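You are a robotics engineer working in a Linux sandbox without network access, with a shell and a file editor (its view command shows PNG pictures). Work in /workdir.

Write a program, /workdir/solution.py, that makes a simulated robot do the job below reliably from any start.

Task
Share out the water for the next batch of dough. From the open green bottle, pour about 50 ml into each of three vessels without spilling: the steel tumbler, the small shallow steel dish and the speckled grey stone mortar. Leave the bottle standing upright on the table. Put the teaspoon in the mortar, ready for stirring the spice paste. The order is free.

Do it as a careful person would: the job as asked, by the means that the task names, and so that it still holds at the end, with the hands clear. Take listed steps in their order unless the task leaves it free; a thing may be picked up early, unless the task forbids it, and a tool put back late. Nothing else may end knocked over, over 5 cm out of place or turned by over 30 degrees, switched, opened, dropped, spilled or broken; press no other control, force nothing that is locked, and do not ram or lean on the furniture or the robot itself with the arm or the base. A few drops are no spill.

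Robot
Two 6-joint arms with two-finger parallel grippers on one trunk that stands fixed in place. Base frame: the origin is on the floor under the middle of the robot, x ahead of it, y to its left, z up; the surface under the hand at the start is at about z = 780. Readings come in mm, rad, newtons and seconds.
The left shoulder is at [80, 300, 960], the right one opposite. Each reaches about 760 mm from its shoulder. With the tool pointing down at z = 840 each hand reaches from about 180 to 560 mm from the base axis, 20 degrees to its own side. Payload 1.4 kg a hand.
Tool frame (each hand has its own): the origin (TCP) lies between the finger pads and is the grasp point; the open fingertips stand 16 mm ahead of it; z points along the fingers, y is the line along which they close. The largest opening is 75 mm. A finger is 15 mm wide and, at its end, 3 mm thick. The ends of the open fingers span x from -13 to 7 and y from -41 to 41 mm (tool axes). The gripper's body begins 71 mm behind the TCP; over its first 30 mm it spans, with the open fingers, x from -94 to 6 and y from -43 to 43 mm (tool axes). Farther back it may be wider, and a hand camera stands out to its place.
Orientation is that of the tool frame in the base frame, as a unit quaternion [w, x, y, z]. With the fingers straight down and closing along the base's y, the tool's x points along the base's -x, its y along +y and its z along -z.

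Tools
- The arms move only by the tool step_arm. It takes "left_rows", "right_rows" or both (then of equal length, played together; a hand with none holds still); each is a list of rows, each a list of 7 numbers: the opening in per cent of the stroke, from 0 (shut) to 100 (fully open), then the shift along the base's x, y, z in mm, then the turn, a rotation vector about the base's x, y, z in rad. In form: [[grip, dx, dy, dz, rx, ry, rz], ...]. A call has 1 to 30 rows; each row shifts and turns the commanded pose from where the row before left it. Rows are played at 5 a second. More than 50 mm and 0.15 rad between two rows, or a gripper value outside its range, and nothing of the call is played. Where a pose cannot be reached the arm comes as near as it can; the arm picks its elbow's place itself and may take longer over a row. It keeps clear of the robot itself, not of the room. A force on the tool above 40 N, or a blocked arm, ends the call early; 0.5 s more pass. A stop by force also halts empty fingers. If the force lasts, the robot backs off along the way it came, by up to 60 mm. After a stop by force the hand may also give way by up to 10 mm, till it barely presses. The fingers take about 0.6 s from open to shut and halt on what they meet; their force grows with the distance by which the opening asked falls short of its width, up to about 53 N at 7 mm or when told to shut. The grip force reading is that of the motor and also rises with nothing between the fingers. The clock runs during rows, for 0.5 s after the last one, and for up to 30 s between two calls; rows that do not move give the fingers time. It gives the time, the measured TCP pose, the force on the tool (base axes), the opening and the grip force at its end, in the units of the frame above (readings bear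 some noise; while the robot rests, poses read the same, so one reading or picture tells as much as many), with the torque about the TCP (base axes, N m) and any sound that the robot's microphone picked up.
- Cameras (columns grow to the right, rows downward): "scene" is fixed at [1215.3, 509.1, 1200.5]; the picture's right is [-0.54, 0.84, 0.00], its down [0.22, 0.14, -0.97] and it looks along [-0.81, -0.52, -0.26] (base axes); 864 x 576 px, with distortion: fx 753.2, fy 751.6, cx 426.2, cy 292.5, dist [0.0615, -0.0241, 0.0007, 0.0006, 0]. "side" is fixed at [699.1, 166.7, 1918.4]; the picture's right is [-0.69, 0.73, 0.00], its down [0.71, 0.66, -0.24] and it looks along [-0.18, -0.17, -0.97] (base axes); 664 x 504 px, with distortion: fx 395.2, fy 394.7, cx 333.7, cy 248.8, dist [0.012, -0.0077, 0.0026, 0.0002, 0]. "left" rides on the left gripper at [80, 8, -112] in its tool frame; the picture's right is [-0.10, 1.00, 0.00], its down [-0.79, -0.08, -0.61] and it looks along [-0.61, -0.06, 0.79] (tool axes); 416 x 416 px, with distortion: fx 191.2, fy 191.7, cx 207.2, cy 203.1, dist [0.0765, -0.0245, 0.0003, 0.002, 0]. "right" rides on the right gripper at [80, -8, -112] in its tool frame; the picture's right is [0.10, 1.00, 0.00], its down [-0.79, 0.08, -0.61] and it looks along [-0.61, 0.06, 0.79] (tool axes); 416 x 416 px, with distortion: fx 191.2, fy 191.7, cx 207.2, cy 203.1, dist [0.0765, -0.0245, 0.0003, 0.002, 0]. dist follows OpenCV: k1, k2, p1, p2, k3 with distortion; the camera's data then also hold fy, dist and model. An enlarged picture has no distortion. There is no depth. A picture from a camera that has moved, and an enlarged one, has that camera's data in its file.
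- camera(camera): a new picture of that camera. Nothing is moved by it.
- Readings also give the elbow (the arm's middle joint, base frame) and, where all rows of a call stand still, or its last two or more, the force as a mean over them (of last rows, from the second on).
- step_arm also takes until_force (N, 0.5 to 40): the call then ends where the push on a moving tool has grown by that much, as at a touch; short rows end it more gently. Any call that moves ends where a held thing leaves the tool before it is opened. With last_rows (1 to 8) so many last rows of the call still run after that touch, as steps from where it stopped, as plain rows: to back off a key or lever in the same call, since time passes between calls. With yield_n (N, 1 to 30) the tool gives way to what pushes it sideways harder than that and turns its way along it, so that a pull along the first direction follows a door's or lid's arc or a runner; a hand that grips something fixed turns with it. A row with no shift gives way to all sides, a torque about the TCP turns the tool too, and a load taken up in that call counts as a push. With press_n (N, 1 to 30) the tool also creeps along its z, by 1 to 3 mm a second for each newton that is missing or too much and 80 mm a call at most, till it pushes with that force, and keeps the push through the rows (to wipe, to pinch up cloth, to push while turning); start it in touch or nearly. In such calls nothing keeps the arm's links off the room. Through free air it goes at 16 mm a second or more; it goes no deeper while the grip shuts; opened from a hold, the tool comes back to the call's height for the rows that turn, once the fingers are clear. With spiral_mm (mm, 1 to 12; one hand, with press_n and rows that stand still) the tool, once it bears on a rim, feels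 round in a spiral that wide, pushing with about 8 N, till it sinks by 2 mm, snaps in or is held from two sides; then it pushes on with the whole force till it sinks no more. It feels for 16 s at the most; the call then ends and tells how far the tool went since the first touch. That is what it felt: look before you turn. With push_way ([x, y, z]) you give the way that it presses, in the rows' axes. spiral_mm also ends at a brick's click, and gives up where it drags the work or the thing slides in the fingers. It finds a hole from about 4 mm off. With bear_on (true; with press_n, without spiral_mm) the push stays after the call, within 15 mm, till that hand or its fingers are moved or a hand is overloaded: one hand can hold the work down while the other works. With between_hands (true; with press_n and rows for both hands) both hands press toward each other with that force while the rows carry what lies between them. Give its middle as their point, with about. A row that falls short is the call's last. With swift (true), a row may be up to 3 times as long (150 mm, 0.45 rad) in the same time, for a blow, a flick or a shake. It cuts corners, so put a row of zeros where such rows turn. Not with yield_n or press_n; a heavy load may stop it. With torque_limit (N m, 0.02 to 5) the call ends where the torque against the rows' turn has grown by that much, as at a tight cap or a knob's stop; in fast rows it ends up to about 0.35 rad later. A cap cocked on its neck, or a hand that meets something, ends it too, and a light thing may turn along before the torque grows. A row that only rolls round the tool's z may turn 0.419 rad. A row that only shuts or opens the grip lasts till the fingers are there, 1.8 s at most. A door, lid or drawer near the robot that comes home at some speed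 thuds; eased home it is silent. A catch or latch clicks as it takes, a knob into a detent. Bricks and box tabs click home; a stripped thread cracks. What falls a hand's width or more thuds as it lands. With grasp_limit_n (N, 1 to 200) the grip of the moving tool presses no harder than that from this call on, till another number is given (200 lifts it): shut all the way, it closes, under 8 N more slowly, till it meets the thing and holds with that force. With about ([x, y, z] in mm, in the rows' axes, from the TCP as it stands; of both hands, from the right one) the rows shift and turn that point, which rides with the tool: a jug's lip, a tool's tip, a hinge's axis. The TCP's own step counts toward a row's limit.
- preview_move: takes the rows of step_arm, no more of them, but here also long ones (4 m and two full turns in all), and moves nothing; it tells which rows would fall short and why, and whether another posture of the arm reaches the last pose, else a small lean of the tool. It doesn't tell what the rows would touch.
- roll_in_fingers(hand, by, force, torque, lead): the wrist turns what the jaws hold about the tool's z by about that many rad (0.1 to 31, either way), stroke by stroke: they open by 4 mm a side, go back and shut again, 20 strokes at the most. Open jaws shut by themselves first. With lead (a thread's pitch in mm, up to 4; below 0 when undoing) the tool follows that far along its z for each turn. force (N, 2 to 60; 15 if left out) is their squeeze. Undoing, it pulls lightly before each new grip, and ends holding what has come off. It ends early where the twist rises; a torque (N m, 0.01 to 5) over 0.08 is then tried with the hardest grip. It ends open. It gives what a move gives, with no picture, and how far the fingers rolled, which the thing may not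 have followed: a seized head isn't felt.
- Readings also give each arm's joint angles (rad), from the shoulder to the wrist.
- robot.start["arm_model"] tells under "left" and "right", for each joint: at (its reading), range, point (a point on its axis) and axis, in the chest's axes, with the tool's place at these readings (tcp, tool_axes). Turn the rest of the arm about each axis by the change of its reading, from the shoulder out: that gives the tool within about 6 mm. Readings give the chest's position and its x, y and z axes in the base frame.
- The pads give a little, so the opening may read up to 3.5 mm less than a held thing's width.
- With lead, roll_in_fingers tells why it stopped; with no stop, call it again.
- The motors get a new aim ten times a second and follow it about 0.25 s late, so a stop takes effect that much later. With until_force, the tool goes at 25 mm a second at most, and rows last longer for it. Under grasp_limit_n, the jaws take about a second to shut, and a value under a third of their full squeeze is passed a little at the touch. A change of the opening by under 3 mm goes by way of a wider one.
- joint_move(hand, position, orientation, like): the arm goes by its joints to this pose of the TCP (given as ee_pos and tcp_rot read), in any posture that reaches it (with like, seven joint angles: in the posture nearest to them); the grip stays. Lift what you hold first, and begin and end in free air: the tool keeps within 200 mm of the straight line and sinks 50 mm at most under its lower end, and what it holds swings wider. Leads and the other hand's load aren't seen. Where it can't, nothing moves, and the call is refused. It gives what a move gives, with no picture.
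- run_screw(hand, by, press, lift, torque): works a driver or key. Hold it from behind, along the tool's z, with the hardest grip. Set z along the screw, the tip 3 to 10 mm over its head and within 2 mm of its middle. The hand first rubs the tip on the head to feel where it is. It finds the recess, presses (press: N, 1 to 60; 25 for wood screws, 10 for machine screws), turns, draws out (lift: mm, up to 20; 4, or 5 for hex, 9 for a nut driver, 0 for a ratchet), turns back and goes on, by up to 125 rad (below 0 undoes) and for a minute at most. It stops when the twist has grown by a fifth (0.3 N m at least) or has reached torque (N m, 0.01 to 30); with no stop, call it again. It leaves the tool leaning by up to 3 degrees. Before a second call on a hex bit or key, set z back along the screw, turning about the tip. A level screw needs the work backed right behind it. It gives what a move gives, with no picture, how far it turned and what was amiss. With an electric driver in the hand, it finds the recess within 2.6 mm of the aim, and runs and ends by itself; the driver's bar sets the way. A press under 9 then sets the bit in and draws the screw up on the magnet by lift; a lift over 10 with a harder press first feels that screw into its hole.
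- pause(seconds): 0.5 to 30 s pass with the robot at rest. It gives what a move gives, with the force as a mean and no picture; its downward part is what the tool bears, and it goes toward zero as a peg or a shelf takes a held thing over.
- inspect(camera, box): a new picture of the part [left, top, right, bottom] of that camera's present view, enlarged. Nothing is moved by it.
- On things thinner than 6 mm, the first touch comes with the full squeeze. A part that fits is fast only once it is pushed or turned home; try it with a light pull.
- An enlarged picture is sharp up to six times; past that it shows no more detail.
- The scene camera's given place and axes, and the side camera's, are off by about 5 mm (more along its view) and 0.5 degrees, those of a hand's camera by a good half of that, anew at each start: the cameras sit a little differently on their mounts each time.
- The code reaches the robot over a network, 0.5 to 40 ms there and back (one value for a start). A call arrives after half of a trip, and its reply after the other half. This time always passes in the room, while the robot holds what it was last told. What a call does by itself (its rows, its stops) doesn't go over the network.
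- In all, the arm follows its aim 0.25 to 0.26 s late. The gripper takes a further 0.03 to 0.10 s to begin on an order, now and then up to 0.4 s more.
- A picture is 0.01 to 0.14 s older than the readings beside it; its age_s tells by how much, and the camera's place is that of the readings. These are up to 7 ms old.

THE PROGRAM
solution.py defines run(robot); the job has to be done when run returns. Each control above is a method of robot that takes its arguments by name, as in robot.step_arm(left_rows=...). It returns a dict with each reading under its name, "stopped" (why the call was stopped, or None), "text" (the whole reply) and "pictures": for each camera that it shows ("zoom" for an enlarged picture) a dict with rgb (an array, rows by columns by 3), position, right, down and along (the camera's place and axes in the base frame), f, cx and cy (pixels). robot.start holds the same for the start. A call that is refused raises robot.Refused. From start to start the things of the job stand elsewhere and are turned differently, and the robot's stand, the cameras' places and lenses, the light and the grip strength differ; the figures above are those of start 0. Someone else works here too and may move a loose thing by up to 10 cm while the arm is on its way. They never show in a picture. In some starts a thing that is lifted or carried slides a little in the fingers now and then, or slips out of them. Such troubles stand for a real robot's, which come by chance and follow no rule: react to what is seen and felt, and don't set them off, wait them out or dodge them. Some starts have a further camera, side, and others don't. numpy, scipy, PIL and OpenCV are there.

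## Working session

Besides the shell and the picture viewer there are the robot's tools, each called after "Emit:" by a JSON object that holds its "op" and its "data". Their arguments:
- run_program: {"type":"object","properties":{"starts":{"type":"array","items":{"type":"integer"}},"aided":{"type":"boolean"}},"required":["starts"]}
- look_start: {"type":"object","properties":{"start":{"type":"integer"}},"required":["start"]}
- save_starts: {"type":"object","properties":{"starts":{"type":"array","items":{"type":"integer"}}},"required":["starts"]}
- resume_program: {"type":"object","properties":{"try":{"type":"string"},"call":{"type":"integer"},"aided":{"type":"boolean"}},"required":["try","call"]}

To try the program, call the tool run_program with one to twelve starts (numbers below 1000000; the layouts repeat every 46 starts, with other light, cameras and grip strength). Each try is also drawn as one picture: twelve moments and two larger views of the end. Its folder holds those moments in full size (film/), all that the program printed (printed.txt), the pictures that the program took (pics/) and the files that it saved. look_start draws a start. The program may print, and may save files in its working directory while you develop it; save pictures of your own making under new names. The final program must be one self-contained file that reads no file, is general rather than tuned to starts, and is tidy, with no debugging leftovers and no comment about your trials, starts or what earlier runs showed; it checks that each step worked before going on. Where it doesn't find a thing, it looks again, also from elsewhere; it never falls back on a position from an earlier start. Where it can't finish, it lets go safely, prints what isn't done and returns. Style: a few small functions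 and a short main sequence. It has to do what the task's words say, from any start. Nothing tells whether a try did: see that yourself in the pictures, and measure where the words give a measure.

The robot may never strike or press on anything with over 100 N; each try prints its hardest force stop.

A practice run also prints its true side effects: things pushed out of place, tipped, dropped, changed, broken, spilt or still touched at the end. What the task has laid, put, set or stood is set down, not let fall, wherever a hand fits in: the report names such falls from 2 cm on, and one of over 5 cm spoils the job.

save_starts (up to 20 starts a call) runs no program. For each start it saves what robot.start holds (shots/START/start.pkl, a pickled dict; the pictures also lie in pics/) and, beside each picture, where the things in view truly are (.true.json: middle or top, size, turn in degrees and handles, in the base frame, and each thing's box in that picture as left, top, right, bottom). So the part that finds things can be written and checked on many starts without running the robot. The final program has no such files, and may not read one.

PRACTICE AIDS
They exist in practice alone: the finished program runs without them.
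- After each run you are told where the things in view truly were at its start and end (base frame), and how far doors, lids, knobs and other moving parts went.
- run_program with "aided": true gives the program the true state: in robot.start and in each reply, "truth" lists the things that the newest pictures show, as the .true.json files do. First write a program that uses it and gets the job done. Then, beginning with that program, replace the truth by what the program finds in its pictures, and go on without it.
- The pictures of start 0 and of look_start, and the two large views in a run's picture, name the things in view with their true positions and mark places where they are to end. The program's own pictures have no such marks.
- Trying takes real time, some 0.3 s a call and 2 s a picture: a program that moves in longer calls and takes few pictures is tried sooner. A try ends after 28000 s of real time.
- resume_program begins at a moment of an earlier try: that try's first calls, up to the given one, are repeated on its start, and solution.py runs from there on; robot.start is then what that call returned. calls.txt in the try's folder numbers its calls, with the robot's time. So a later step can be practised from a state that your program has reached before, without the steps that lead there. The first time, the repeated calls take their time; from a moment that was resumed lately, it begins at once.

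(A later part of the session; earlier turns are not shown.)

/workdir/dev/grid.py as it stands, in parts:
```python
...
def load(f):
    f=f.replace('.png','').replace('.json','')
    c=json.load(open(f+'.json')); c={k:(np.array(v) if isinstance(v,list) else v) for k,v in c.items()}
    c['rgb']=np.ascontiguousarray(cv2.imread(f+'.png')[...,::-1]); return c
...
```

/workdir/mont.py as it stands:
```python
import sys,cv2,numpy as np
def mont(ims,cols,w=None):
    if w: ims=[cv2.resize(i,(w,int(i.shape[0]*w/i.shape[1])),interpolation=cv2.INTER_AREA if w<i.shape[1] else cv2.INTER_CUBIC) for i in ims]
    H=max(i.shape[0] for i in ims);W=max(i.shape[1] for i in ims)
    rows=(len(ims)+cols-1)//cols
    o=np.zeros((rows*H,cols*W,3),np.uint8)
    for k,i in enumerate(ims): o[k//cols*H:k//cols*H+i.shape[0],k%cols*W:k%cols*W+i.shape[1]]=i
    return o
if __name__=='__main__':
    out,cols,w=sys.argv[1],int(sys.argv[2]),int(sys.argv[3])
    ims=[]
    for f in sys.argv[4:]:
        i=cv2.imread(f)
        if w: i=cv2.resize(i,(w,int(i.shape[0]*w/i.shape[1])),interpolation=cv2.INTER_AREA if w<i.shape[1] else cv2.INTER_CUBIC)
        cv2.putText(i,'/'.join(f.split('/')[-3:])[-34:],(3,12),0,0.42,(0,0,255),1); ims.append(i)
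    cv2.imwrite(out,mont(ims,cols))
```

Emit:
{"op": "run_program", "data": {"starts": [0,1,2,3,4,5,6,7,8,9,10,11], "aided": true}}

```text
start 0: the program ran to its end; ended at 36 s after 23 calls; force stops 0; side effects: none; picture: runs/009_start0/film.png
truly, at the start (base frame, mm): green water bottle middle [320.0, -188.0, 907.0], turned 103.0 degrees; steel tumbler middle [511.0, -135.0, 828.0], turned -168.0 degrees; small steel dish middle [434.0, 46.0, 795.0], turned -66.0 degrees; mortar middle [457.0, -432.0, 825.0], turned -164.0 degrees; teaspoon middle [298.0, -422.0, 787.0], turned 89.0 degrees; bottle cap middle [330.0, -90.0, 789.0], turned -90.0 degrees; striped board middle [672.0, 309.0, 788.0], turned -73.0 degrees; hanging ring middle [622.0, 463.0, 785.0], turned to -0.4 degrees (shut -1.0, open 100.0); dough strand middle [710.0, 305.0, 798.0]; kitchen scale tare button middle [654.0, -505.0, 799.0], slid to -0.0 (shut 0.0, open 2.0); kitchen scale middle [740.0, -450.0, 789.0], turned -90.0 degrees; dough scrap middle [726.0, 34.0, 794.0]; dough lump middle [780.0, 88.0, 812.0]; dough ring middle [824.0, 369.0, 786.0]; dough ring middle [828.0, 344.0, 786.0]; dough ring middle [822.0, 393.0, 786.0]
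truly, at the end (base frame, mm): green water bottle middle [320.0, -188.0, 907.0], turned 103.0 degrees; steel tumbler middle [511.0, -135.0, 828.0], turned -168.0 degrees; small steel dish middle [434.0, 46.0, 795.0], turned -66.0 degrees; mortar middle [457.0, -432.0, 825.0], turned -164.0 degrees; teaspoon middle [298.0, -422.0, 787.0], turned 89.0 degrees; pail lid middle [600.0, 720.0, 1048.0], turned -90.0 degrees
truly, parts that move: hanging ring turns from -1 (shut) to 100 (open) degrees: -0.4 at the start, -0.4 to -0.4 on the way, -0.4 at the end; kitchen scale tare button slides from 0 (shut) to 2 (open) mm: -0 at the start, -0 to -0 on the way, -0 at the end

start 1: the program ran to its end; ended at 36 s after 23 calls; force stops 0; side effects: none; picture: runs/009_start1/film.png
truly, at the start (base frame, mm): green water bottle middle [308.0, -183.0, 907.0], turned -7.0 degrees; steel tumbler middle [623.0, -182.0, 828.0], turned 138.0 degrees; small steel dish middle [476.0, -1.0, 795.0], turned 138.0 degrees; mortar middle [465.0, -240.0, 825.0], turned 112.0 degrees; work table top [805.0, 350.0, 780.0], turned -90.0 degrees; teaspoon middle [299.0, -289.0, 787.0], turned -145.0 degrees; bottle cap middle [330.0, -40.0, 789.0], turned -90.0 degrees; striped board middle [672.0, 359.0, 788.0], turned -73.0 degrees; hanging ring middle [622.0, 513.0, 785.0], turned to -0.4 degrees (shut -1.0, open 100.0); dough strand middle [710.0, 355.0, 798.0]; kitchen scale tare button middle [654.0, -455.0, 799.0], slid to -0.0 (shut 0.0, open 2.0); dough scrap middle [726.0, 84.0, 794.0]; dough lump middle [780.0, 138.0, 812.0]; steel mixing bowl middle [785.0, 98.0, 821.0], turned -90.0 degrees
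truly, at the end (base frame, mm): green water bottle middle [308.0, -183.0, 907.0], turned -7.0 degrees; steel tumbler middle [623.0, -182.0, 828.0], turned 138.0 degrees; small steel dish middle [476.0, -1.0, 795.0], turned 138.0 degrees; mortar middle [465.0, -240.0, 825.0], turned 112.0 degrees; work table top [805.0, 350.0, 780.0], turned -90.0 degrees; teaspoon middle [299.0, -289.0, 787.0], turned -145.0 degrees
truly, parts that move: hanging ring turns from -1 (shut) to 100 (open) degrees: -0.4 at the start, -0.4 to -0.4 on the way, -0.4 at the end; kitchen scale tare button slides from 0 (shut) to 2 (open) mm: -0 at the start, -0 to -0 on the way, -0 at the end

start 2: the program ran to its end; ended at 36 s after 23 calls; force stops 0; side effects: none; picture: runs/009_start2/film.png
truly, at the start (base frame, mm): green water bottle middle [711.0, -112.0, 907.0], turned 123.0 degrees; steel tumbler middle [636.0, -33.0, 828.0], turned 24.0 degrees; small steel dish middle [414.0, -37.0, 795.0], turned -69.0 degrees; mortar middle [788.0, -402.0, 825.0], turned 144.0 degrees; work table top [534.0, 463.0, 780.0], turned -45.0 degrees; teaspoon middle [677.0, -366.0, 787.0], turned -135.0 degrees; striped board middle [433.0, 376.0, 788.0], turned -28.0 degrees; dough strand middle [463.0, 400.0, 798.0]; bottle cap middle [474.0, -148.0, 789.0], turned -45.0 degrees; dough ring middle [519.0, 510.0, 786.0]; dough ring middle [540.0, 499.0, 786.0]; dough ring middle [499.0, 525.0, 786.0]; dough ring middle [563.0, 490.0, 786.0]; dough ring middle [481.0, 541.0, 786.0]; dough lump middle [666.0, 296.0, 812.0]; dough ring middle [588.0, 487.0, 786.0]
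truly, at the end (base frame, mm): green water bottle middle [711.0, -112.0, 907.0], turned 123.0 degrees; steel tumbler middle [636.0, -33.0, 828.0], turned 24.0 degrees; small steel dish middle [414.0, -37.0, 795.0], turned -69.0 degrees; mortar middle [788.0, -402.0, 825.0], turned 144.0 degrees; work table top [534.0, 463.0, 780.0], turned -45.0 degrees; teaspoon middle [677.0, -366.0, 787.0], turned -135.0 degrees; pail lid middle [93.0, 615.0, 1048.0], turned -45.0 degrees; white pail middle [93.0, 615.0, 916.0], turned -45.0 degrees; small steel tin lid middle [296.0, 656.0, 846.0], turned -45.0 degrees; pail handle middle [-12.0, 628.0, 982.0], turned to -0.0 degrees (shut 0.0, open 200.0); small steel tin middle [296.0, 656.0, 815.0], turned -45.0 degrees; dough strand middle [463.0, 400.0, 798.0]; striped board middle [433.0, 376.0, 788.0], turned -28.0 degrees
truly, parts that move: pail handle turns from 0 (shut) to 200 (open) degrees: -0 at the start, -0 to -0 on the way, -0 at the end; hanging ring turns from -1 (shut) to 100 (open) degrees: -0.4 at the start, -0.4 to -0.4 on the way, -0.4 at the end

start 3: the program ran to its end; ended at 37 s after 23 calls; force stops 0; side effects: none; picture: runs/009_start3/film.png
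truly, at the start (base frame, mm): green water bottle middle [438.0, -166.0, 907.0], turned -17.0 degrees; steel tumbler middle [610.0, -122.0, 828.0], turned 150.0 degrees; small steel dish middle [389.0, 73.0, 795.0], turned -71.0 degrees; mortar middle [402.0, -458.0, 825.0], turned 102.0 degrees; work table top [805.0, 350.0, 780.0], turned -90.0 degrees; teaspoon middle [317.0, -316.0, 787.0], turned 148.0 degrees; bottle cap middle [330.0, -40.0, 789.0], turned -90.0 degrees; striped board middle [672.0, 359.0, 788.0], turned -73.0 degrees; kitchen scale tare button middle [654.0, -455.0, 799.0], slid to -0.0 (shut 0.0, open 2.0); hanging ring middle [622.0, 513.0, 785.0], turned to -0.4 degrees (shut -1.0, open 100.0); dough strand middle [710.0, 355.0, 798.0]; kitchen scale middle [740.0, -400.0, 789.0], turned -90.0 degrees; dough scrap middle [726.0, 84.0, 794.0]; dough lump middle [780.0, 138.0, 812.0]; steel mixing bowl middle [785.0, 98.0, 821.0], turned -90.0 degrees; dough ring middle [828.0, 394.0, 786.0]
truly, at the end (base frame, mm): green water bottle middle [438.0, -166.0, 907.0], turned -17.0 degrees; steel tumbler middle [610.0, -122.0, 828.0], turned 150.0 degrees; small steel dish middle [389.0, 73.0, 795.0], turned -71.0 degrees; mortar middle [402.0, -458.0, 825.0], turned 102.0 degrees; work table top [805.0, 350.0, 780.0], turned -90.0 degrees; teaspoon middle [317.0, -316.0, 787.0], turned 148.0 degrees
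truly, parts that move: kitchen scale tare button slides from 0 (shut) to 2 (open) mm: -0 at the start, -0 to -0 on the way, -0 at the end; hanging ring turns from -1 (shut) to 100 (open) degrees: -0.4 at the start, -0.4 to -0.4 on the way, -0.4 at the end

start 4: the program ran to its end; ended at 36 s after 23 calls; force stops 0; side effects: none; picture: runs/009_start4/film.png
truly, at the start (base frame, mm): green water bottle middle [308.0, -184.0, 907.0], turned 146.0 degrees; steel tumbler middle [717.0, -203.0, 828.0], turned 49.0 degrees; small steel dish middle [430.0, 145.0, 795.0], turned 39.0 degrees; mortar middle [469.0, -465.0, 825.0], turned -82.0 degrees; work table top [805.0, 350.0, 780.0], turned -90.0 degrees; teaspoon middle [334.0, -372.0, 787.0], turned -82.0 degrees; bottle cap middle [330.0, -40.0, 789.0], turned -90.0 degrees; striped board middle [672.0, 359.0, 788.0], turned -73.0 degrees; kitchen scale tare button middle [654.0, -455.0, 799.0], slid to -0.0 (shut 0.0, open 2.0); dough strand middle [710.0, 355.0, 798.0]; kitchen scale middle [740.0, -400.0, 789.0], turned -90.0 degrees; dough scrap middle [726.0, 84.0, 794.0]; dough lump middle [780.0, 138.0, 812.0]; steel mixing bowl middle [785.0, 98.0, 821.0], turned -90.0 degrees; dough ring middle [828.0, 394.0, 786.0]
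truly, at the end (base frame, mm): green water bottle middle [308.0, -184.0, 907.0], turned 146.0 degrees; steel tumbler middle [717.0, -203.0, 828.0], turned 49.0 degrees; small steel dish middle [430.0, 145.0, 795.0], turned 39.0 degrees; mortar middle [469.0, -465.0, 825.0], turned -82.0 degrees; work table top [805.0, 350.0, 780.0], turned -90.0 degrees; teaspoon middle [334.0, -372.0, 787.0], turned -82.0 degrees
truly, parts that move: kitchen scale tare button slides from 0 (shut) to 2 (open) mm: -0 at the start, -0 to -0 on the way, -0 at the end

start 5: the program ran to its end; ended at 36 s after 23 calls; force stops 0; side effects: none; picture: runs/009_start5/film.png
truly, at the start (base frame, mm): green water bottle middle [488.0, -239.0, 907.0], turned 89.0 degrees; steel tumbler middle [558.0, -115.0, 828.0], turned -93.0 degrees; small steel dish middle [399.0, 124.0, 795.0], turned -54.0 degrees; mortar middle [410.0, -483.0, 825.0], turned 60.0 degrees; work table top [805.0, 350.0, 780.0], turned -90.0 degrees; teaspoon middle [309.0, -146.0, 787.0], turned 14.0 degrees; bottle cap middle [330.0, -40.0, 789.0], turned -90.0 degrees; striped board middle [672.0, 359.0, 788.0], turned -73.0 degrees; dough strand middle [710.0, 355.0, 798.0]; kitchen scale tare button middle [654.0, -455.0, 799.0], slid to -0.0 (shut 0.0, open 2.0); dough scrap middle [726.0, 84.0, 794.0]; dough lump middle [780.0, 138.0, 812.0]; steel mixing bowl middle [785.0, 98.0, 821.0], turned -90.0 degrees
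truly, at the end (base frame, mm): green water bottle middle [488.0, -239.0, 907.0], turned 89.0 degrees; steel tumbler middle [558.0, -115.0, 828.0], turned -93.0 degrees; small steel dish middle [399.0, 124.0, 795.0], turned -54.0 degrees; mortar middle [410.0, -483.0, 825.0], turned 60.0 degrees; work table top [805.0, 350.0, 780.0], turned -90.0 degrees; teaspoon middle [309.0, -146.0, 787.0], turned 14.0 degrees
truly, parts that move: kitchen scale tare button slides from 0 (shut) to 2 (open) mm: -0 at the start, -0 to -0 on the way, -0 at the end

start 6: the program ran to its end; ended at 37 s after 23 calls; force stops 0; side effects: none; picture: runs/009_start6/film.png
truly, at the start (base frame, mm): green water bottle middle [425.0, -228.0, 907.0], turned 82.0 degrees; steel tumbler middle [657.0, -199.0, 828.0], turned 38.0 degrees; small steel dish middle [481.0, 101.0, 795.0], turned -158.0 degrees; mortar middle [443.0, -399.0, 825.0], turned 73.0 degrees; work table top [805.0, 350.0, 780.0], turned -90.0 degrees; teaspoon middle [322.0, -334.0, 787.0], turned -81.0 degrees; kitchen scale tare button middle [654.0, -455.0, 799.0], slid to -0.0 (shut 0.0, open 2.0); kitchen scale middle [740.0, -400.0, 789.0], turned -90.0 degrees; striped board middle [672.0, 359.0, 788.0], turned -73.0 degrees; bottle cap middle [330.0, -40.0, 789.0], turned -90.0 degrees; dough strand middle [710.0, 355.0, 798.0]; dough scrap middle [726.0, 84.0, 794.0]; dough lump middle [780.0, 138.0, 812.0]; steel mixing bowl middle [785.0, 98.0, 821.0], turned -90.0 degrees
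truly, at the end (base frame, mm): green water bottle middle [425.0, -228.0, 907.0], turned 82.0 degrees; steel tumbler middle [657.0, -199.0, 828.0], turned 38.0 degrees; small steel dish middle [481.0, 101.0, 795.0], turned -158.0 degrees; mortar middle [443.0, -399.0, 825.0], turned 73.0 degrees; work table top [805.0, 350.0, 780.0], turned -90.0 degrees; teaspoon middle [322.0, -334.0, 787.0], turned -81.0 degrees
truly, parts that move: kitchen scale tare button slides from 0 (shut) to 2 (open) mm: -0 at the start, -0 to -0 on the way, -0 at the end

start 7: the program ran to its end; ended at 37 s after 23 calls; force stops 0; side effects: none; picture: runs/009_start7/film.png
truly, at the start (base frame, mm): green water bottle middle [275.0, -125.0, 907.0], turned -16.0 degrees; steel tumbler middle [625.0, -171.0, 828.0], turned 151.0 degrees; small steel dish middle [431.0, -16.0, 795.0], turned -161.0 degrees; mortar middle [452.0, -289.0, 825.0], turned -145.0 degrees; work table top [755.0, 350.0, 780.0], turned -90.0 degrees; teaspoon middle [247.0, -353.0, 787.0], turned -82.0 degrees; striped board middle [622.0, 359.0, 788.0], turned -73.0 degrees; bottle cap middle [280.0, -40.0, 789.0], turned -90.0 degrees; dough strand middle [660.0, 355.0, 798.0]; hanging ring middle [572.0, 513.0, 785.0], turned to -0.4 degrees (shut -1.0, open 100.0); kitchen scale tare button middle [604.0, -455.0, 799.0], slid to -0.0 (shut 0.0, open 2.0); dough scrap middle [676.0, 84.0, 794.0]; dough lump middle [730.0, 138.0, 812.0]; steel mixing bowl middle [735.0, 98.0, 821.0], turned -90.0 degrees; dough ring middle [778.0, 394.0, 786.0]; dough ring middle [785.0, 371.0, 786.0]
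truly, at the end (base frame, mm): green water bottle middle [275.0, -125.0, 907.0], turned -16.0 degrees; steel tumbler middle [625.0, -171.0, 828.0], turned 151.0 degrees; small steel dish middle [431.0, -16.0, 795.0], turned -161.0 degrees; mortar middle [452.0, -289.0, 825.0], turned -145.0 degrees; work table top [755.0, 350.0, 780.0], turned -90.0 degrees; teaspoon middle [247.0, -353.0, 787.0], turned -82.0 degrees; pail lid middle [550.0, 770.0, 1048.0], turned -90.0 degrees
truly, parts that move: hanging ring turns from -1 (shut) to 100 (open) degrees: -0.4 at the start, -0.4 to -0.4 on the way, -0.4 at the end; kitchen scale tare button slides from 0 (shut) to 2 (open) mm: -0 at the start, -0 to -0 on the way, -0 at the end

start 8: the program ran to its end; ended at 35 s after 23 calls; force stops 0; side effects: none; picture: runs/009_start8/film.png
truly, at the start (base frame, mm): green water bottle middle [540.0, -167.0, 907.0], turned -121.0 degrees; steel tumbler middle [690.0, -169.0, 828.0], turned 72.0 degrees; small steel dish middle [451.0, 96.0, 795.0], turned 76.0 degrees; mortar middle [458.0, -346.0, 825.0], turned -10.0 degrees; work table top [805.0, 350.0, 780.0], turned -90.0 degrees; teaspoon middle [294.0, -181.0, 787.0], turned 138.0 degrees; bottle cap middle [330.0, -40.0, 789.0], turned -90.0 degrees; striped board middle [672.0, 359.0, 788.0], turned -73.0 degrees; hanging ring middle [622.0, 513.0, 785.0], turned to -0.4 degrees (shut -1.0, open 100.0); dough strand middle [710.0, 355.0, 798.0]; kitchen scale tare button middle [654.0, -455.0, 799.0], slid to -0.0 (shut 0.0, open 2.0); dough scrap middle [726.0, 84.0, 794.0]; dough lump middle [780.0, 138.0, 812.0]; steel mixing bowl middle [785.0, 98.0, 821.0], turned -90.0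 degrees
truly, at the end (base frame, mm): green water bottle middle [540.0, -167.0, 907.0], turned -121.0 degrees; steel tumbler middle [690.0, -169.0, 828.0], turned 72.0 degrees; small steel dish middle [451.0, 96.0, 795.0], turned 76.0 degrees; mortar middle [458.0, -346.0, 825.0], turned -10.0 degrees; work table top [805.0, 350.0, 780.0], turned -90.0 degrees; teaspoon middle [294.0, -181.0, 787.0], turned 138.0 degrees
truly, parts that move: hanging ring turns from -1 (shut) to 100 (open) degrees: -0.4 at the start, -0.4 to -0.4 on the way, -0.4 at the end; kitchen scale tare button slides from 0 (shut) to 2 (open) mm: -0 at the start, -0 to -0 on the way, -0 at the end

start 9: the program ran to its end; ended at 36 s after 23 calls; force stops 0; side effects: none; picture: runs/009_start9/film.png
truly, at the start (base frame, mm): green water bottle middle [344.0, -145.0, 907.0], turned -144.0 degrees; steel tumbler middle [675.0, -161.0, 828.0], turned -106.0 degrees; small steel dish middle [474.0, -1.0, 795.0], turned 66.0 degrees; mortar middle [444.0, -454.0, 825.0], turned 87.0 degrees; work table top [805.0, 350.0, 780.0], turned -90.0 degrees; teaspoon middle [390.0, -304.0, 787.0], turned 124.0 degrees; bottle cap middle [330.0, -40.0, 789.0], turned -90.0 degrees; striped board middle [672.0, 359.0, 788.0], turned -73.0 degrees; kitchen scale tare button middle [654.0, -455.0, 799.0], slid to -0.0 (shut 0.0, open 2.0); hanging ring middle [622.0, 513.0, 785.0], turned to -0.4 degrees (shut -1.0, open 100.0); dough strand middle [710.0, 355.0, 798.0]; kitchen scale middle [740.0, -400.0, 789.0], turned -90.0 degrees; dough scrap middle [726.0, 84.0, 794.0]; dough lump middle [780.0, 138.0, 812.0]; steel mixing bowl middle [785.0, 98.0, 821.0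], turned -90.0 degrees
truly, at the end (base frame, mm): green water bottle middle [344.0, -145.0, 907.0], turned -144.0 degrees; steel tumbler middle [675.0, -161.0, 828.0], turned -106.0 degrees; small steel dish middle [474.0, -1.0, 795.0], turned 66.0 degrees; mortar middle [444.0, -454.0, 825.0], turned 87.0 degrees; work table top [805.0, 350.0, 780.0], turned -90.0 degrees; teaspoon middle [390.0, -304.0, 787.0], turned 124.0 degrees
truly, parts that move: kitchen scale tare button slides from 0 (shut) to 2 (open) mm: -0 at the start, -0 to -0 on the way, -0 at the end; hanging ring turns from -1 (shut) to 100 (open) degrees: -0.4 at the start, -0.4 to -0.4 on the way, -0.4 at the end

start 10: the program ran to its end; ended at 37 s after 23 calls; force stops 0; side effects: none; picture: runs/009_start10/film.png
truly, at the start (base frame, mm): green water bottle middle [424.0, -82.0, 907.0], turned -125.0 degrees; steel tumbler middle [577.0, -96.0, 828.0], turned 23.0 degrees; small steel dish middle [516.0, 50.0, 795.0], turned -118.0 degrees; mortar middle [471.0, -258.0, 825.0], turned 74.0 degrees; work table top [755.0, 400.0, 780.0], turned -90.0 degrees; teaspoon middle [267.0, -362.0, 787.0], turned 167.0 degrees; striped board middle [622.0, 409.0, 788.0], turned -73.0 degrees; dough strand middle [660.0, 405.0, 798.0]; bottle cap middle [280.0, 10.0, 789.0], turned -90.0 degrees; kitchen scale tare button middle [604.0, -405.0, 799.0], slid to -0.0 (shut 0.0, open 2.0); hanging ring middle [572.0, 563.0, 785.0], turned to -0.4 degrees (shut -1.0, open 100.0); dough scrap middle [676.0, 134.0, 794.0]; dough lump middle [730.0, 188.0, 812.0]; steel mixing bowl middle [735.0, 148.0, 821.0], turned -90.0 degrees; kitchen scale middle [690.0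, -350.0, 789.0], turned -90.0 degrees; dough ring middle [785.0, 421.0, 786.0]
truly, at the end (base frame, mm): green water bottle middle [424.0, -82.0, 907.0], turned -125.0 degrees; steel tumbler middle [577.0, -96.0, 828.0], turned 23.0 degrees; small steel dish middle [516.0, 50.0, 795.0], turned -118.0 degrees; mortar middle [471.0, -258.0, 825.0], turned 74.0 degrees; work table top [755.0, 400.0, 780.0], turned -90.0 degrees; teaspoon middle [267.0, -362.0, 787.0], turned 167.0 degrees
truly, parts that move: kitchen scale tare button slides from 0 (shut) to 2 (open) mm: -0 at the start, -0 to -0 on the way, -0 at the end; hanging ring turns from -1 (shut) to 100 (open) degrees: -0.4 at the start, -0.4 to -0.4 on the way, -0.4 at the end

start 11: the program ran to its end; ended at 36 s after 23 calls; force stops 0; side effects: none; picture: runs/009_start11/film.png
truly, at the start (base frame, mm): green water bottle middle [411.0, -15.0, 907.0], turned 88.0 degrees; steel tumbler middle [601.0, -225.0, 828.0], turned -133.0 degrees; small steel dish middle [524.0, 70.0, 795.0], turned -85.0 degrees; mortar middle [412.0, -445.0, 825.0], turned 18.0 degrees; work table top [805.0, 350.0, 780.0], turned -90.0 degrees; teaspoon middle [324.0, -229.0, 787.0], turned 88.0 degrees; bottle cap middle [330.0, -40.0, 789.0], turned -90.0 degrees; striped board middle [672.0, 359.0, 788.0], turned -73.0 degrees; kitchen scale tare button middle [654.0, -455.0, 799.0], slid to -0.0 (shut 0.0, open 2.0); hanging ring middle [622.0, 513.0, 785.0], turned to -0.4 degrees (shut -1.0, open 100.0); dough strand middle [710.0, 355.0, 798.0]; kitchen scale middle [740.0, -400.0, 789.0], turned -90.0 degrees; dough scrap middle [726.0, 84.0, 794.0]; dough lump middle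 [780.0, 138.0, 812.0]; steel mixing bowl middle [785.0, 98.0, 821.0], turned -90.0 degrees
truly, at the end (base frame, mm): green water bottle middle [411.0, -15.0, 907.0], turned 88.0 degrees; steel tumbler middle [601.0, -225.0, 828.0], turned -133.0 degrees; small steel dish middle [524.0, 70.0, 795.0], turned -85.0 degrees; mortar middle [412.0, -445.0, 825.0], turned 18.0 degrees; work table top [805.0, 350.0, 780.0], turned -90.0 degrees; teaspoon middle [324.0, -229.0, 787.0], turned 88.0 degrees
truly, parts that move: kitchen scale tare button slides from 0 (shut) to 2 (open) mm: -0 at the start, -0 to -0 on the way, -0 at the end; hanging ring turns from -1 (shut) to 100 (open) degrees: -0.4 at the start, -0.4 to -0.4 on the way, -0.4 at the end
```

```bash
cd /workdir; cat > dev/showsv.py <<'E'
import pickle,cv2,numpy as np,sys
sys.path.insert(0,'/workdir')
from mont import mont
ims=[]
for s in sys.argv[1:]:
    o=pickle.load(open(f'runs/{s}/survey.pkl','rb'))
    ims+=[d['pic']['rgb'][...,::-1] for d in o if d['name'] in('left','right')]
print(ims[0].shape,{k:v for k,v in o[0]['pic'].items() if k!='rgb'},o[-2]['pic']['rgb'].shape)
cv2.imwrite('v/a.png',mont(ims,4))
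E
python3 dev/showsv.py 009_start0 009_start2 009_start7
```

```text
(416, 416, 3) {'position': array([ 197.6, -215.9, 1219.5]), 'right': array([-0.4554,  0.8724,  0.1775]), 'down': array([ 0.2959, -0.0397,  0.9544]), 'along': array([ 0.8396,  0.4872, -0.24  ]), 'f': 201.1, 'cx': 208.7, 'cy': 214.8, 'age_s': 0.04} (576, 864, 3)
```

View /workdir/v/a.png

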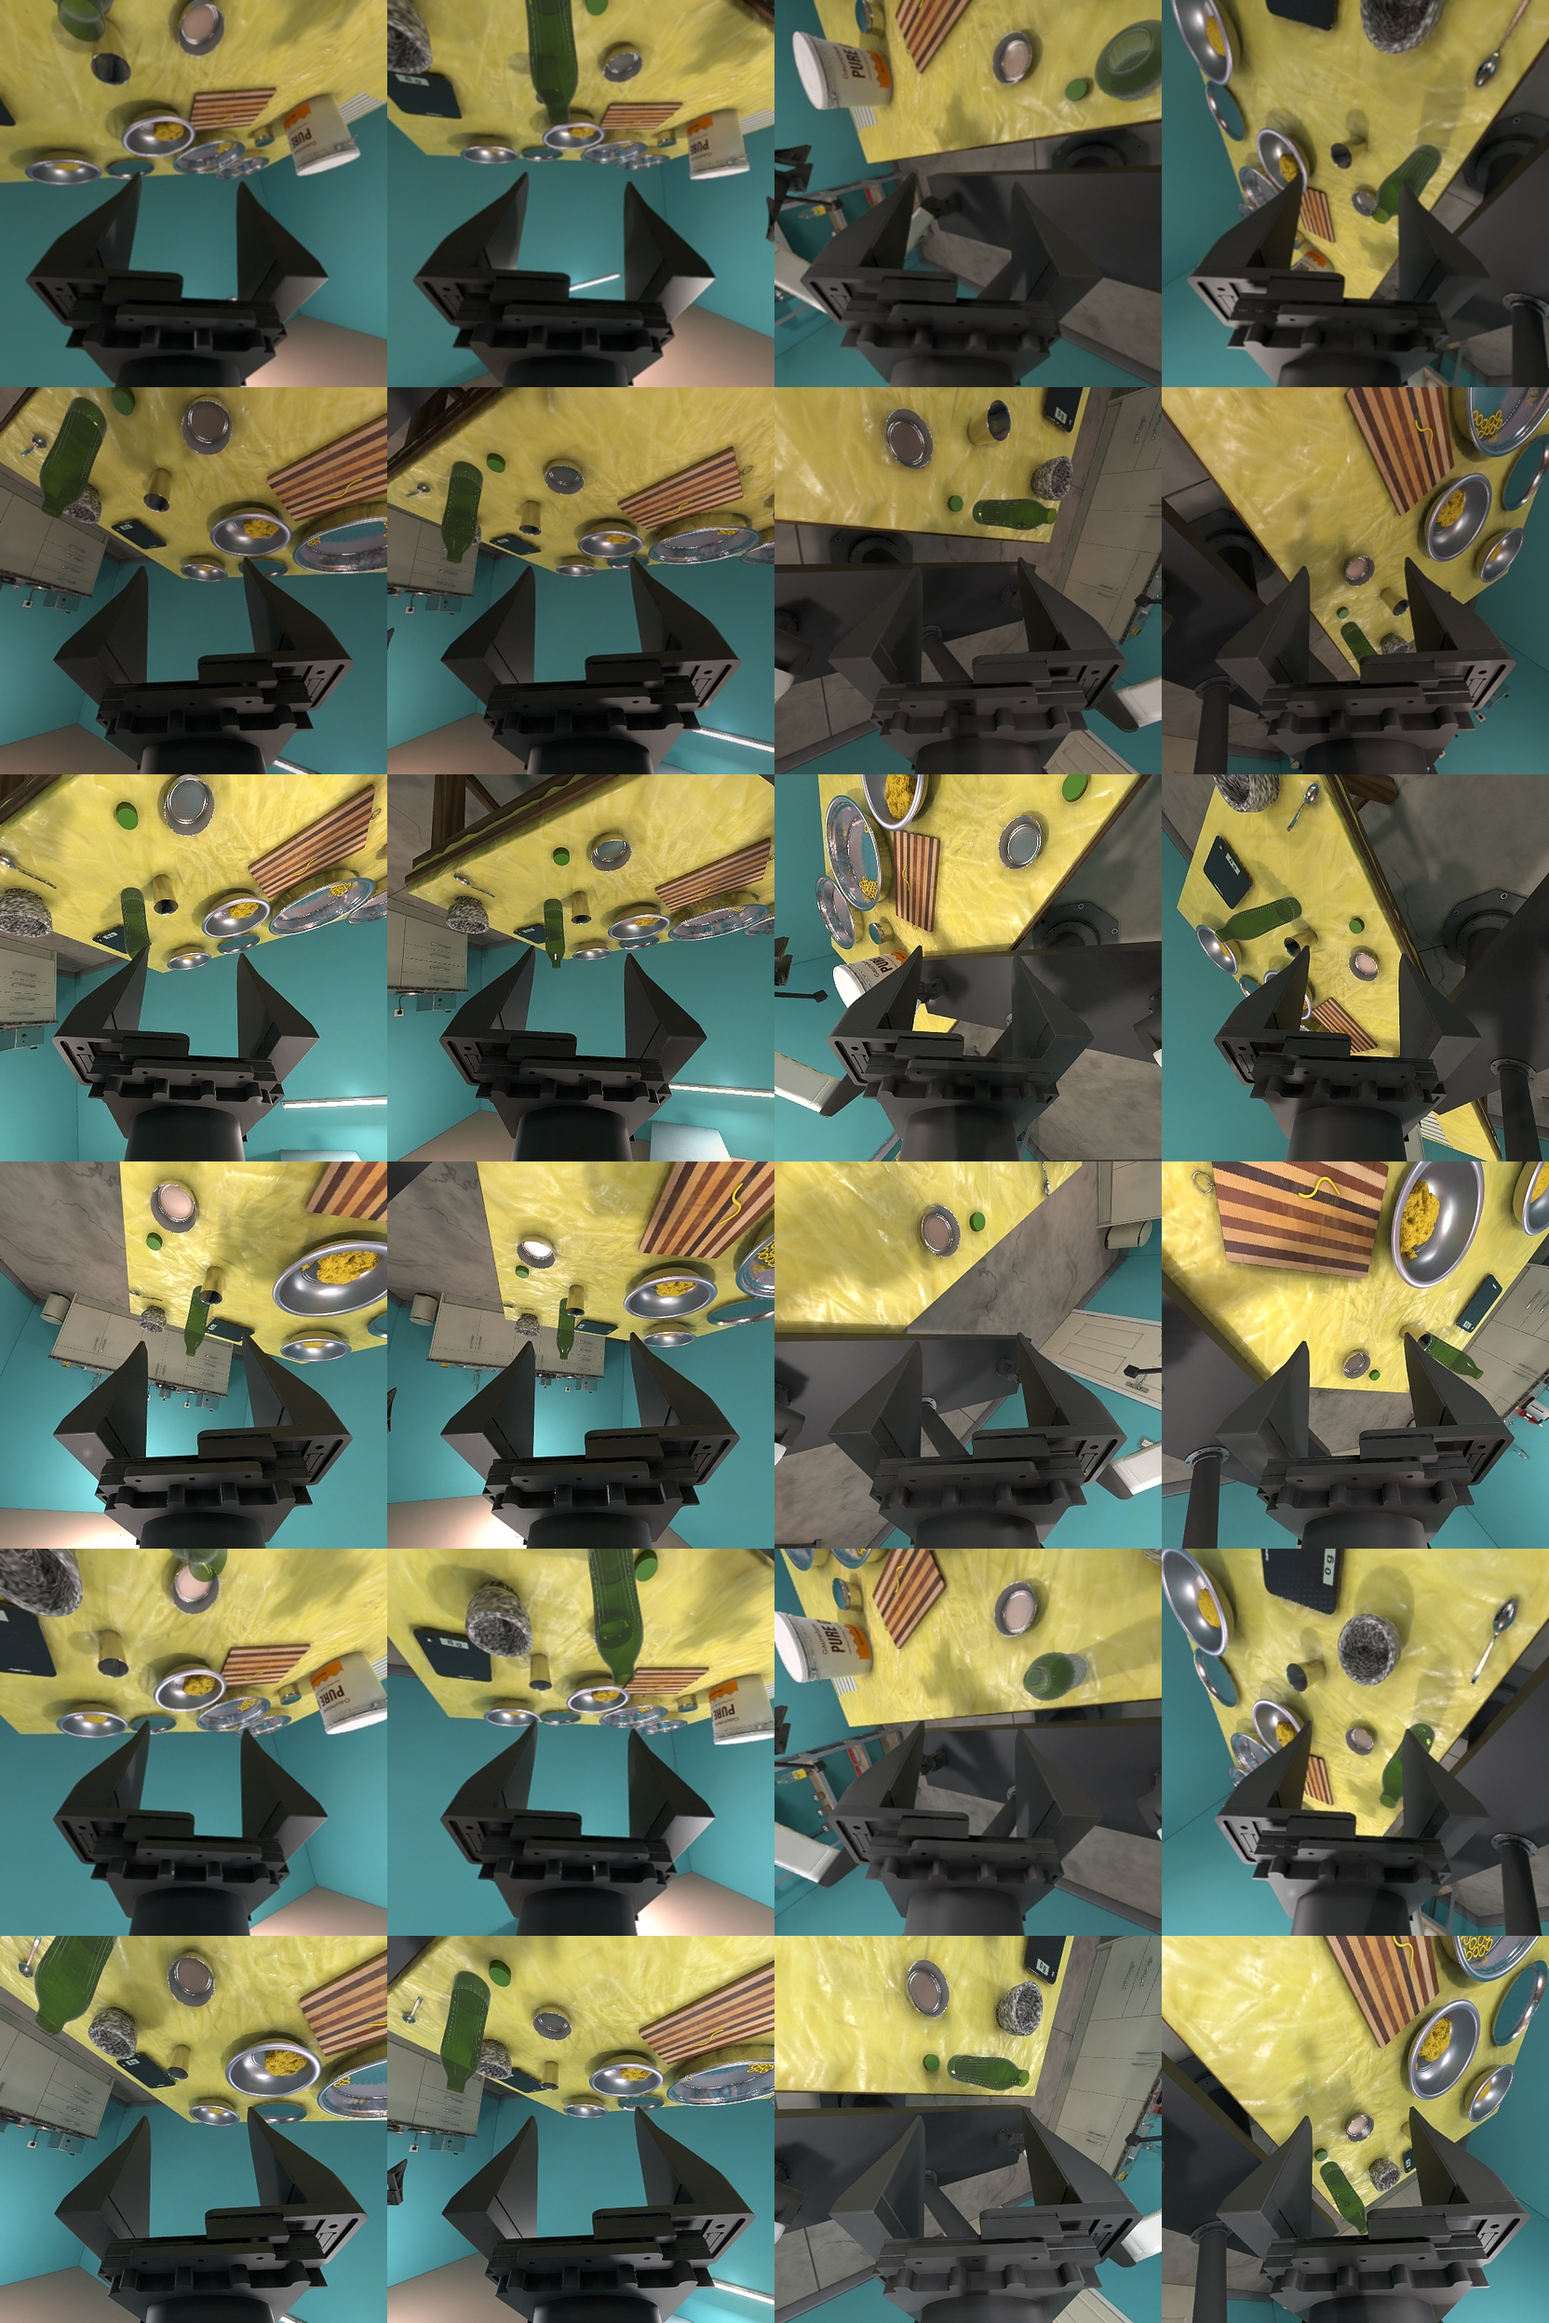

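```bash
cd /workdir; python3 - <<'E'
import pickle,cv2,numpy as np
np.set_printoptions(precision=2,suppress=True,linewidth=200)
out={}
for s in range(36):
    d=pickle.load(open(f'shots/{s}/start.pkl','rb'))
    for n,p in d['pictures'].items():
        L=np.log(cv2.GaussianBlur(p['rgb'].astype(np.float32),(0,0),1)+6); a=L[...,0]-L[...,1]; y=L[...,1]-L[...,2]
        m=(y>.4)&(np.abs(a-.03)<.2)&(L[...,1]>4.3)
        g=(a<-.25)&(y>.4)
        t=(a<-.5)&(y<.2)
        out.setdefault(n,[]).append([np.median(a[m]),np.median(y[m]),np.median(L[...,1][m]),*(np.percentile(a[g],[50]) if g.sum()>300 else [np.nan]),np.median(y[g]) if g.sum()>300 else np.nan,np.median(a[t]) if t.any() else np.nan,np.median(y[t]) if t.any() else np.nan])
for n,v in out.items(): print(n,'\n',np.nanpercentile(v,[0,10,50,90,100],axis=0))
E
```

```text
scene 
 [[-0.1   0.49  4.98 -0.46  0.5  -0.71 -0.1 ]
 [ 0.01  0.53  5.07 -0.35  0.54 -0.64 -0.09]
 [ 0.05  0.59  5.18 -0.29  0.63 -0.58 -0.03]
 [ 0.09  0.64  5.27 -0.27  0.88 -0.54  0.01]
 [ 0.11  0.68  5.31 -0.26  1.05 -0.52  0.04]]
right 
 [[ 0.01  0.51  4.93 -0.34  0.5  -0.64 -0.08]
 [ 0.02  0.53  5.   -0.32  0.53 -0.62 -0.05]
 [ 0.06  0.6   5.15 -0.28  0.68 -0.57 -0.02]
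 [ 0.09  0.63  5.26 -0.26  0.82 -0.53  0.03]
 [ 0.1   0.66  5.39 -0.26  0.87 -0.53  0.06]]
left 
 [[-0.08  0.5   5.02 -0.28  0.71 -0.73 -0.14]
 [ 0.02  0.55  5.08 -0.28  0.71 -0.63 -0.07]
 [ 0.06  0.6   5.19 -0.28  0.71 -0.6  -0.03]
 [ 0.1   0.64  5.35 -0.28  0.71 -0.53  0.02]
 [ 0.15  0.67  5.4  -0.28  0.71 -0.51  0.04]]
side 
 [[ 0.    0.55  4.97 -0.29  0.54 -0.62 -0.11]
 [ 0.01  0.56  5.02 -0.29  0.54 -0.6  -0.08]
 [ 0.06  0.6   5.13 -0.28  0.55 -0.54 -0.04]
 [ 0.09  0.65  5.22 -0.28  0.57 -0.52  0.02]
 [ 0.11  0.66  5.3  -0.27  0.57 -0.51  0.04]]
```

```bash
cd /workdir; cat > dev/showmaps.py <<'E'
import pickle,cv2,numpy as np,sys
sys.path.insert(0,'/workdir')
from mont import mont
def ramp(v,a,b): return np.clip((v-a)/(b-a),0,1)
def maps(rgb):
    L=np.log(cv2.GaussianBlur(rgb.astype(np.float32),(0,0),.7)+6); a=L[...,0]-L[...,1]; y=L[...,1]-L[...,2]
    cloth=ramp(y,.2,.38)*ramp(np.abs(a-.05),.24,.14); green=ramp(-a,.08,.25)*ramp(y,.15,.35)
    grey=ramp(np.hypot(a-.03,y-.08),.3,.15)
    return np.dstack([grey*.6,green,cloth])*255
ims=[]
for s,ks in (('009_start0',(0,3,4,6)),('009_start2',(0,1,3,4)),('009_start5',(1,3,5,6))):
    o=pickle.load(open(f'runs/{s}/survey.pkl','rb'))
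    ims+=[o[k]['pic']['rgb'][:190,:,::-1] for k in ks]+[maps(o[k]['pic']['rgb'])[:190].astype(np.uint8) for k in ks]
sc=[pickle.load(open(f'runs/009_start{s}/survey.pkl','rb'))[-2]['pic']['rgb'][170:570,16:848] for s in (0,6)]
cv2.imwrite('v/a.png',np.vstack([mont(ims,4),np.hstack([maps(i).astype(np.uint8) for i in sc])]))
E
python3 dev/showmaps.py
```

```text
(no output)
```

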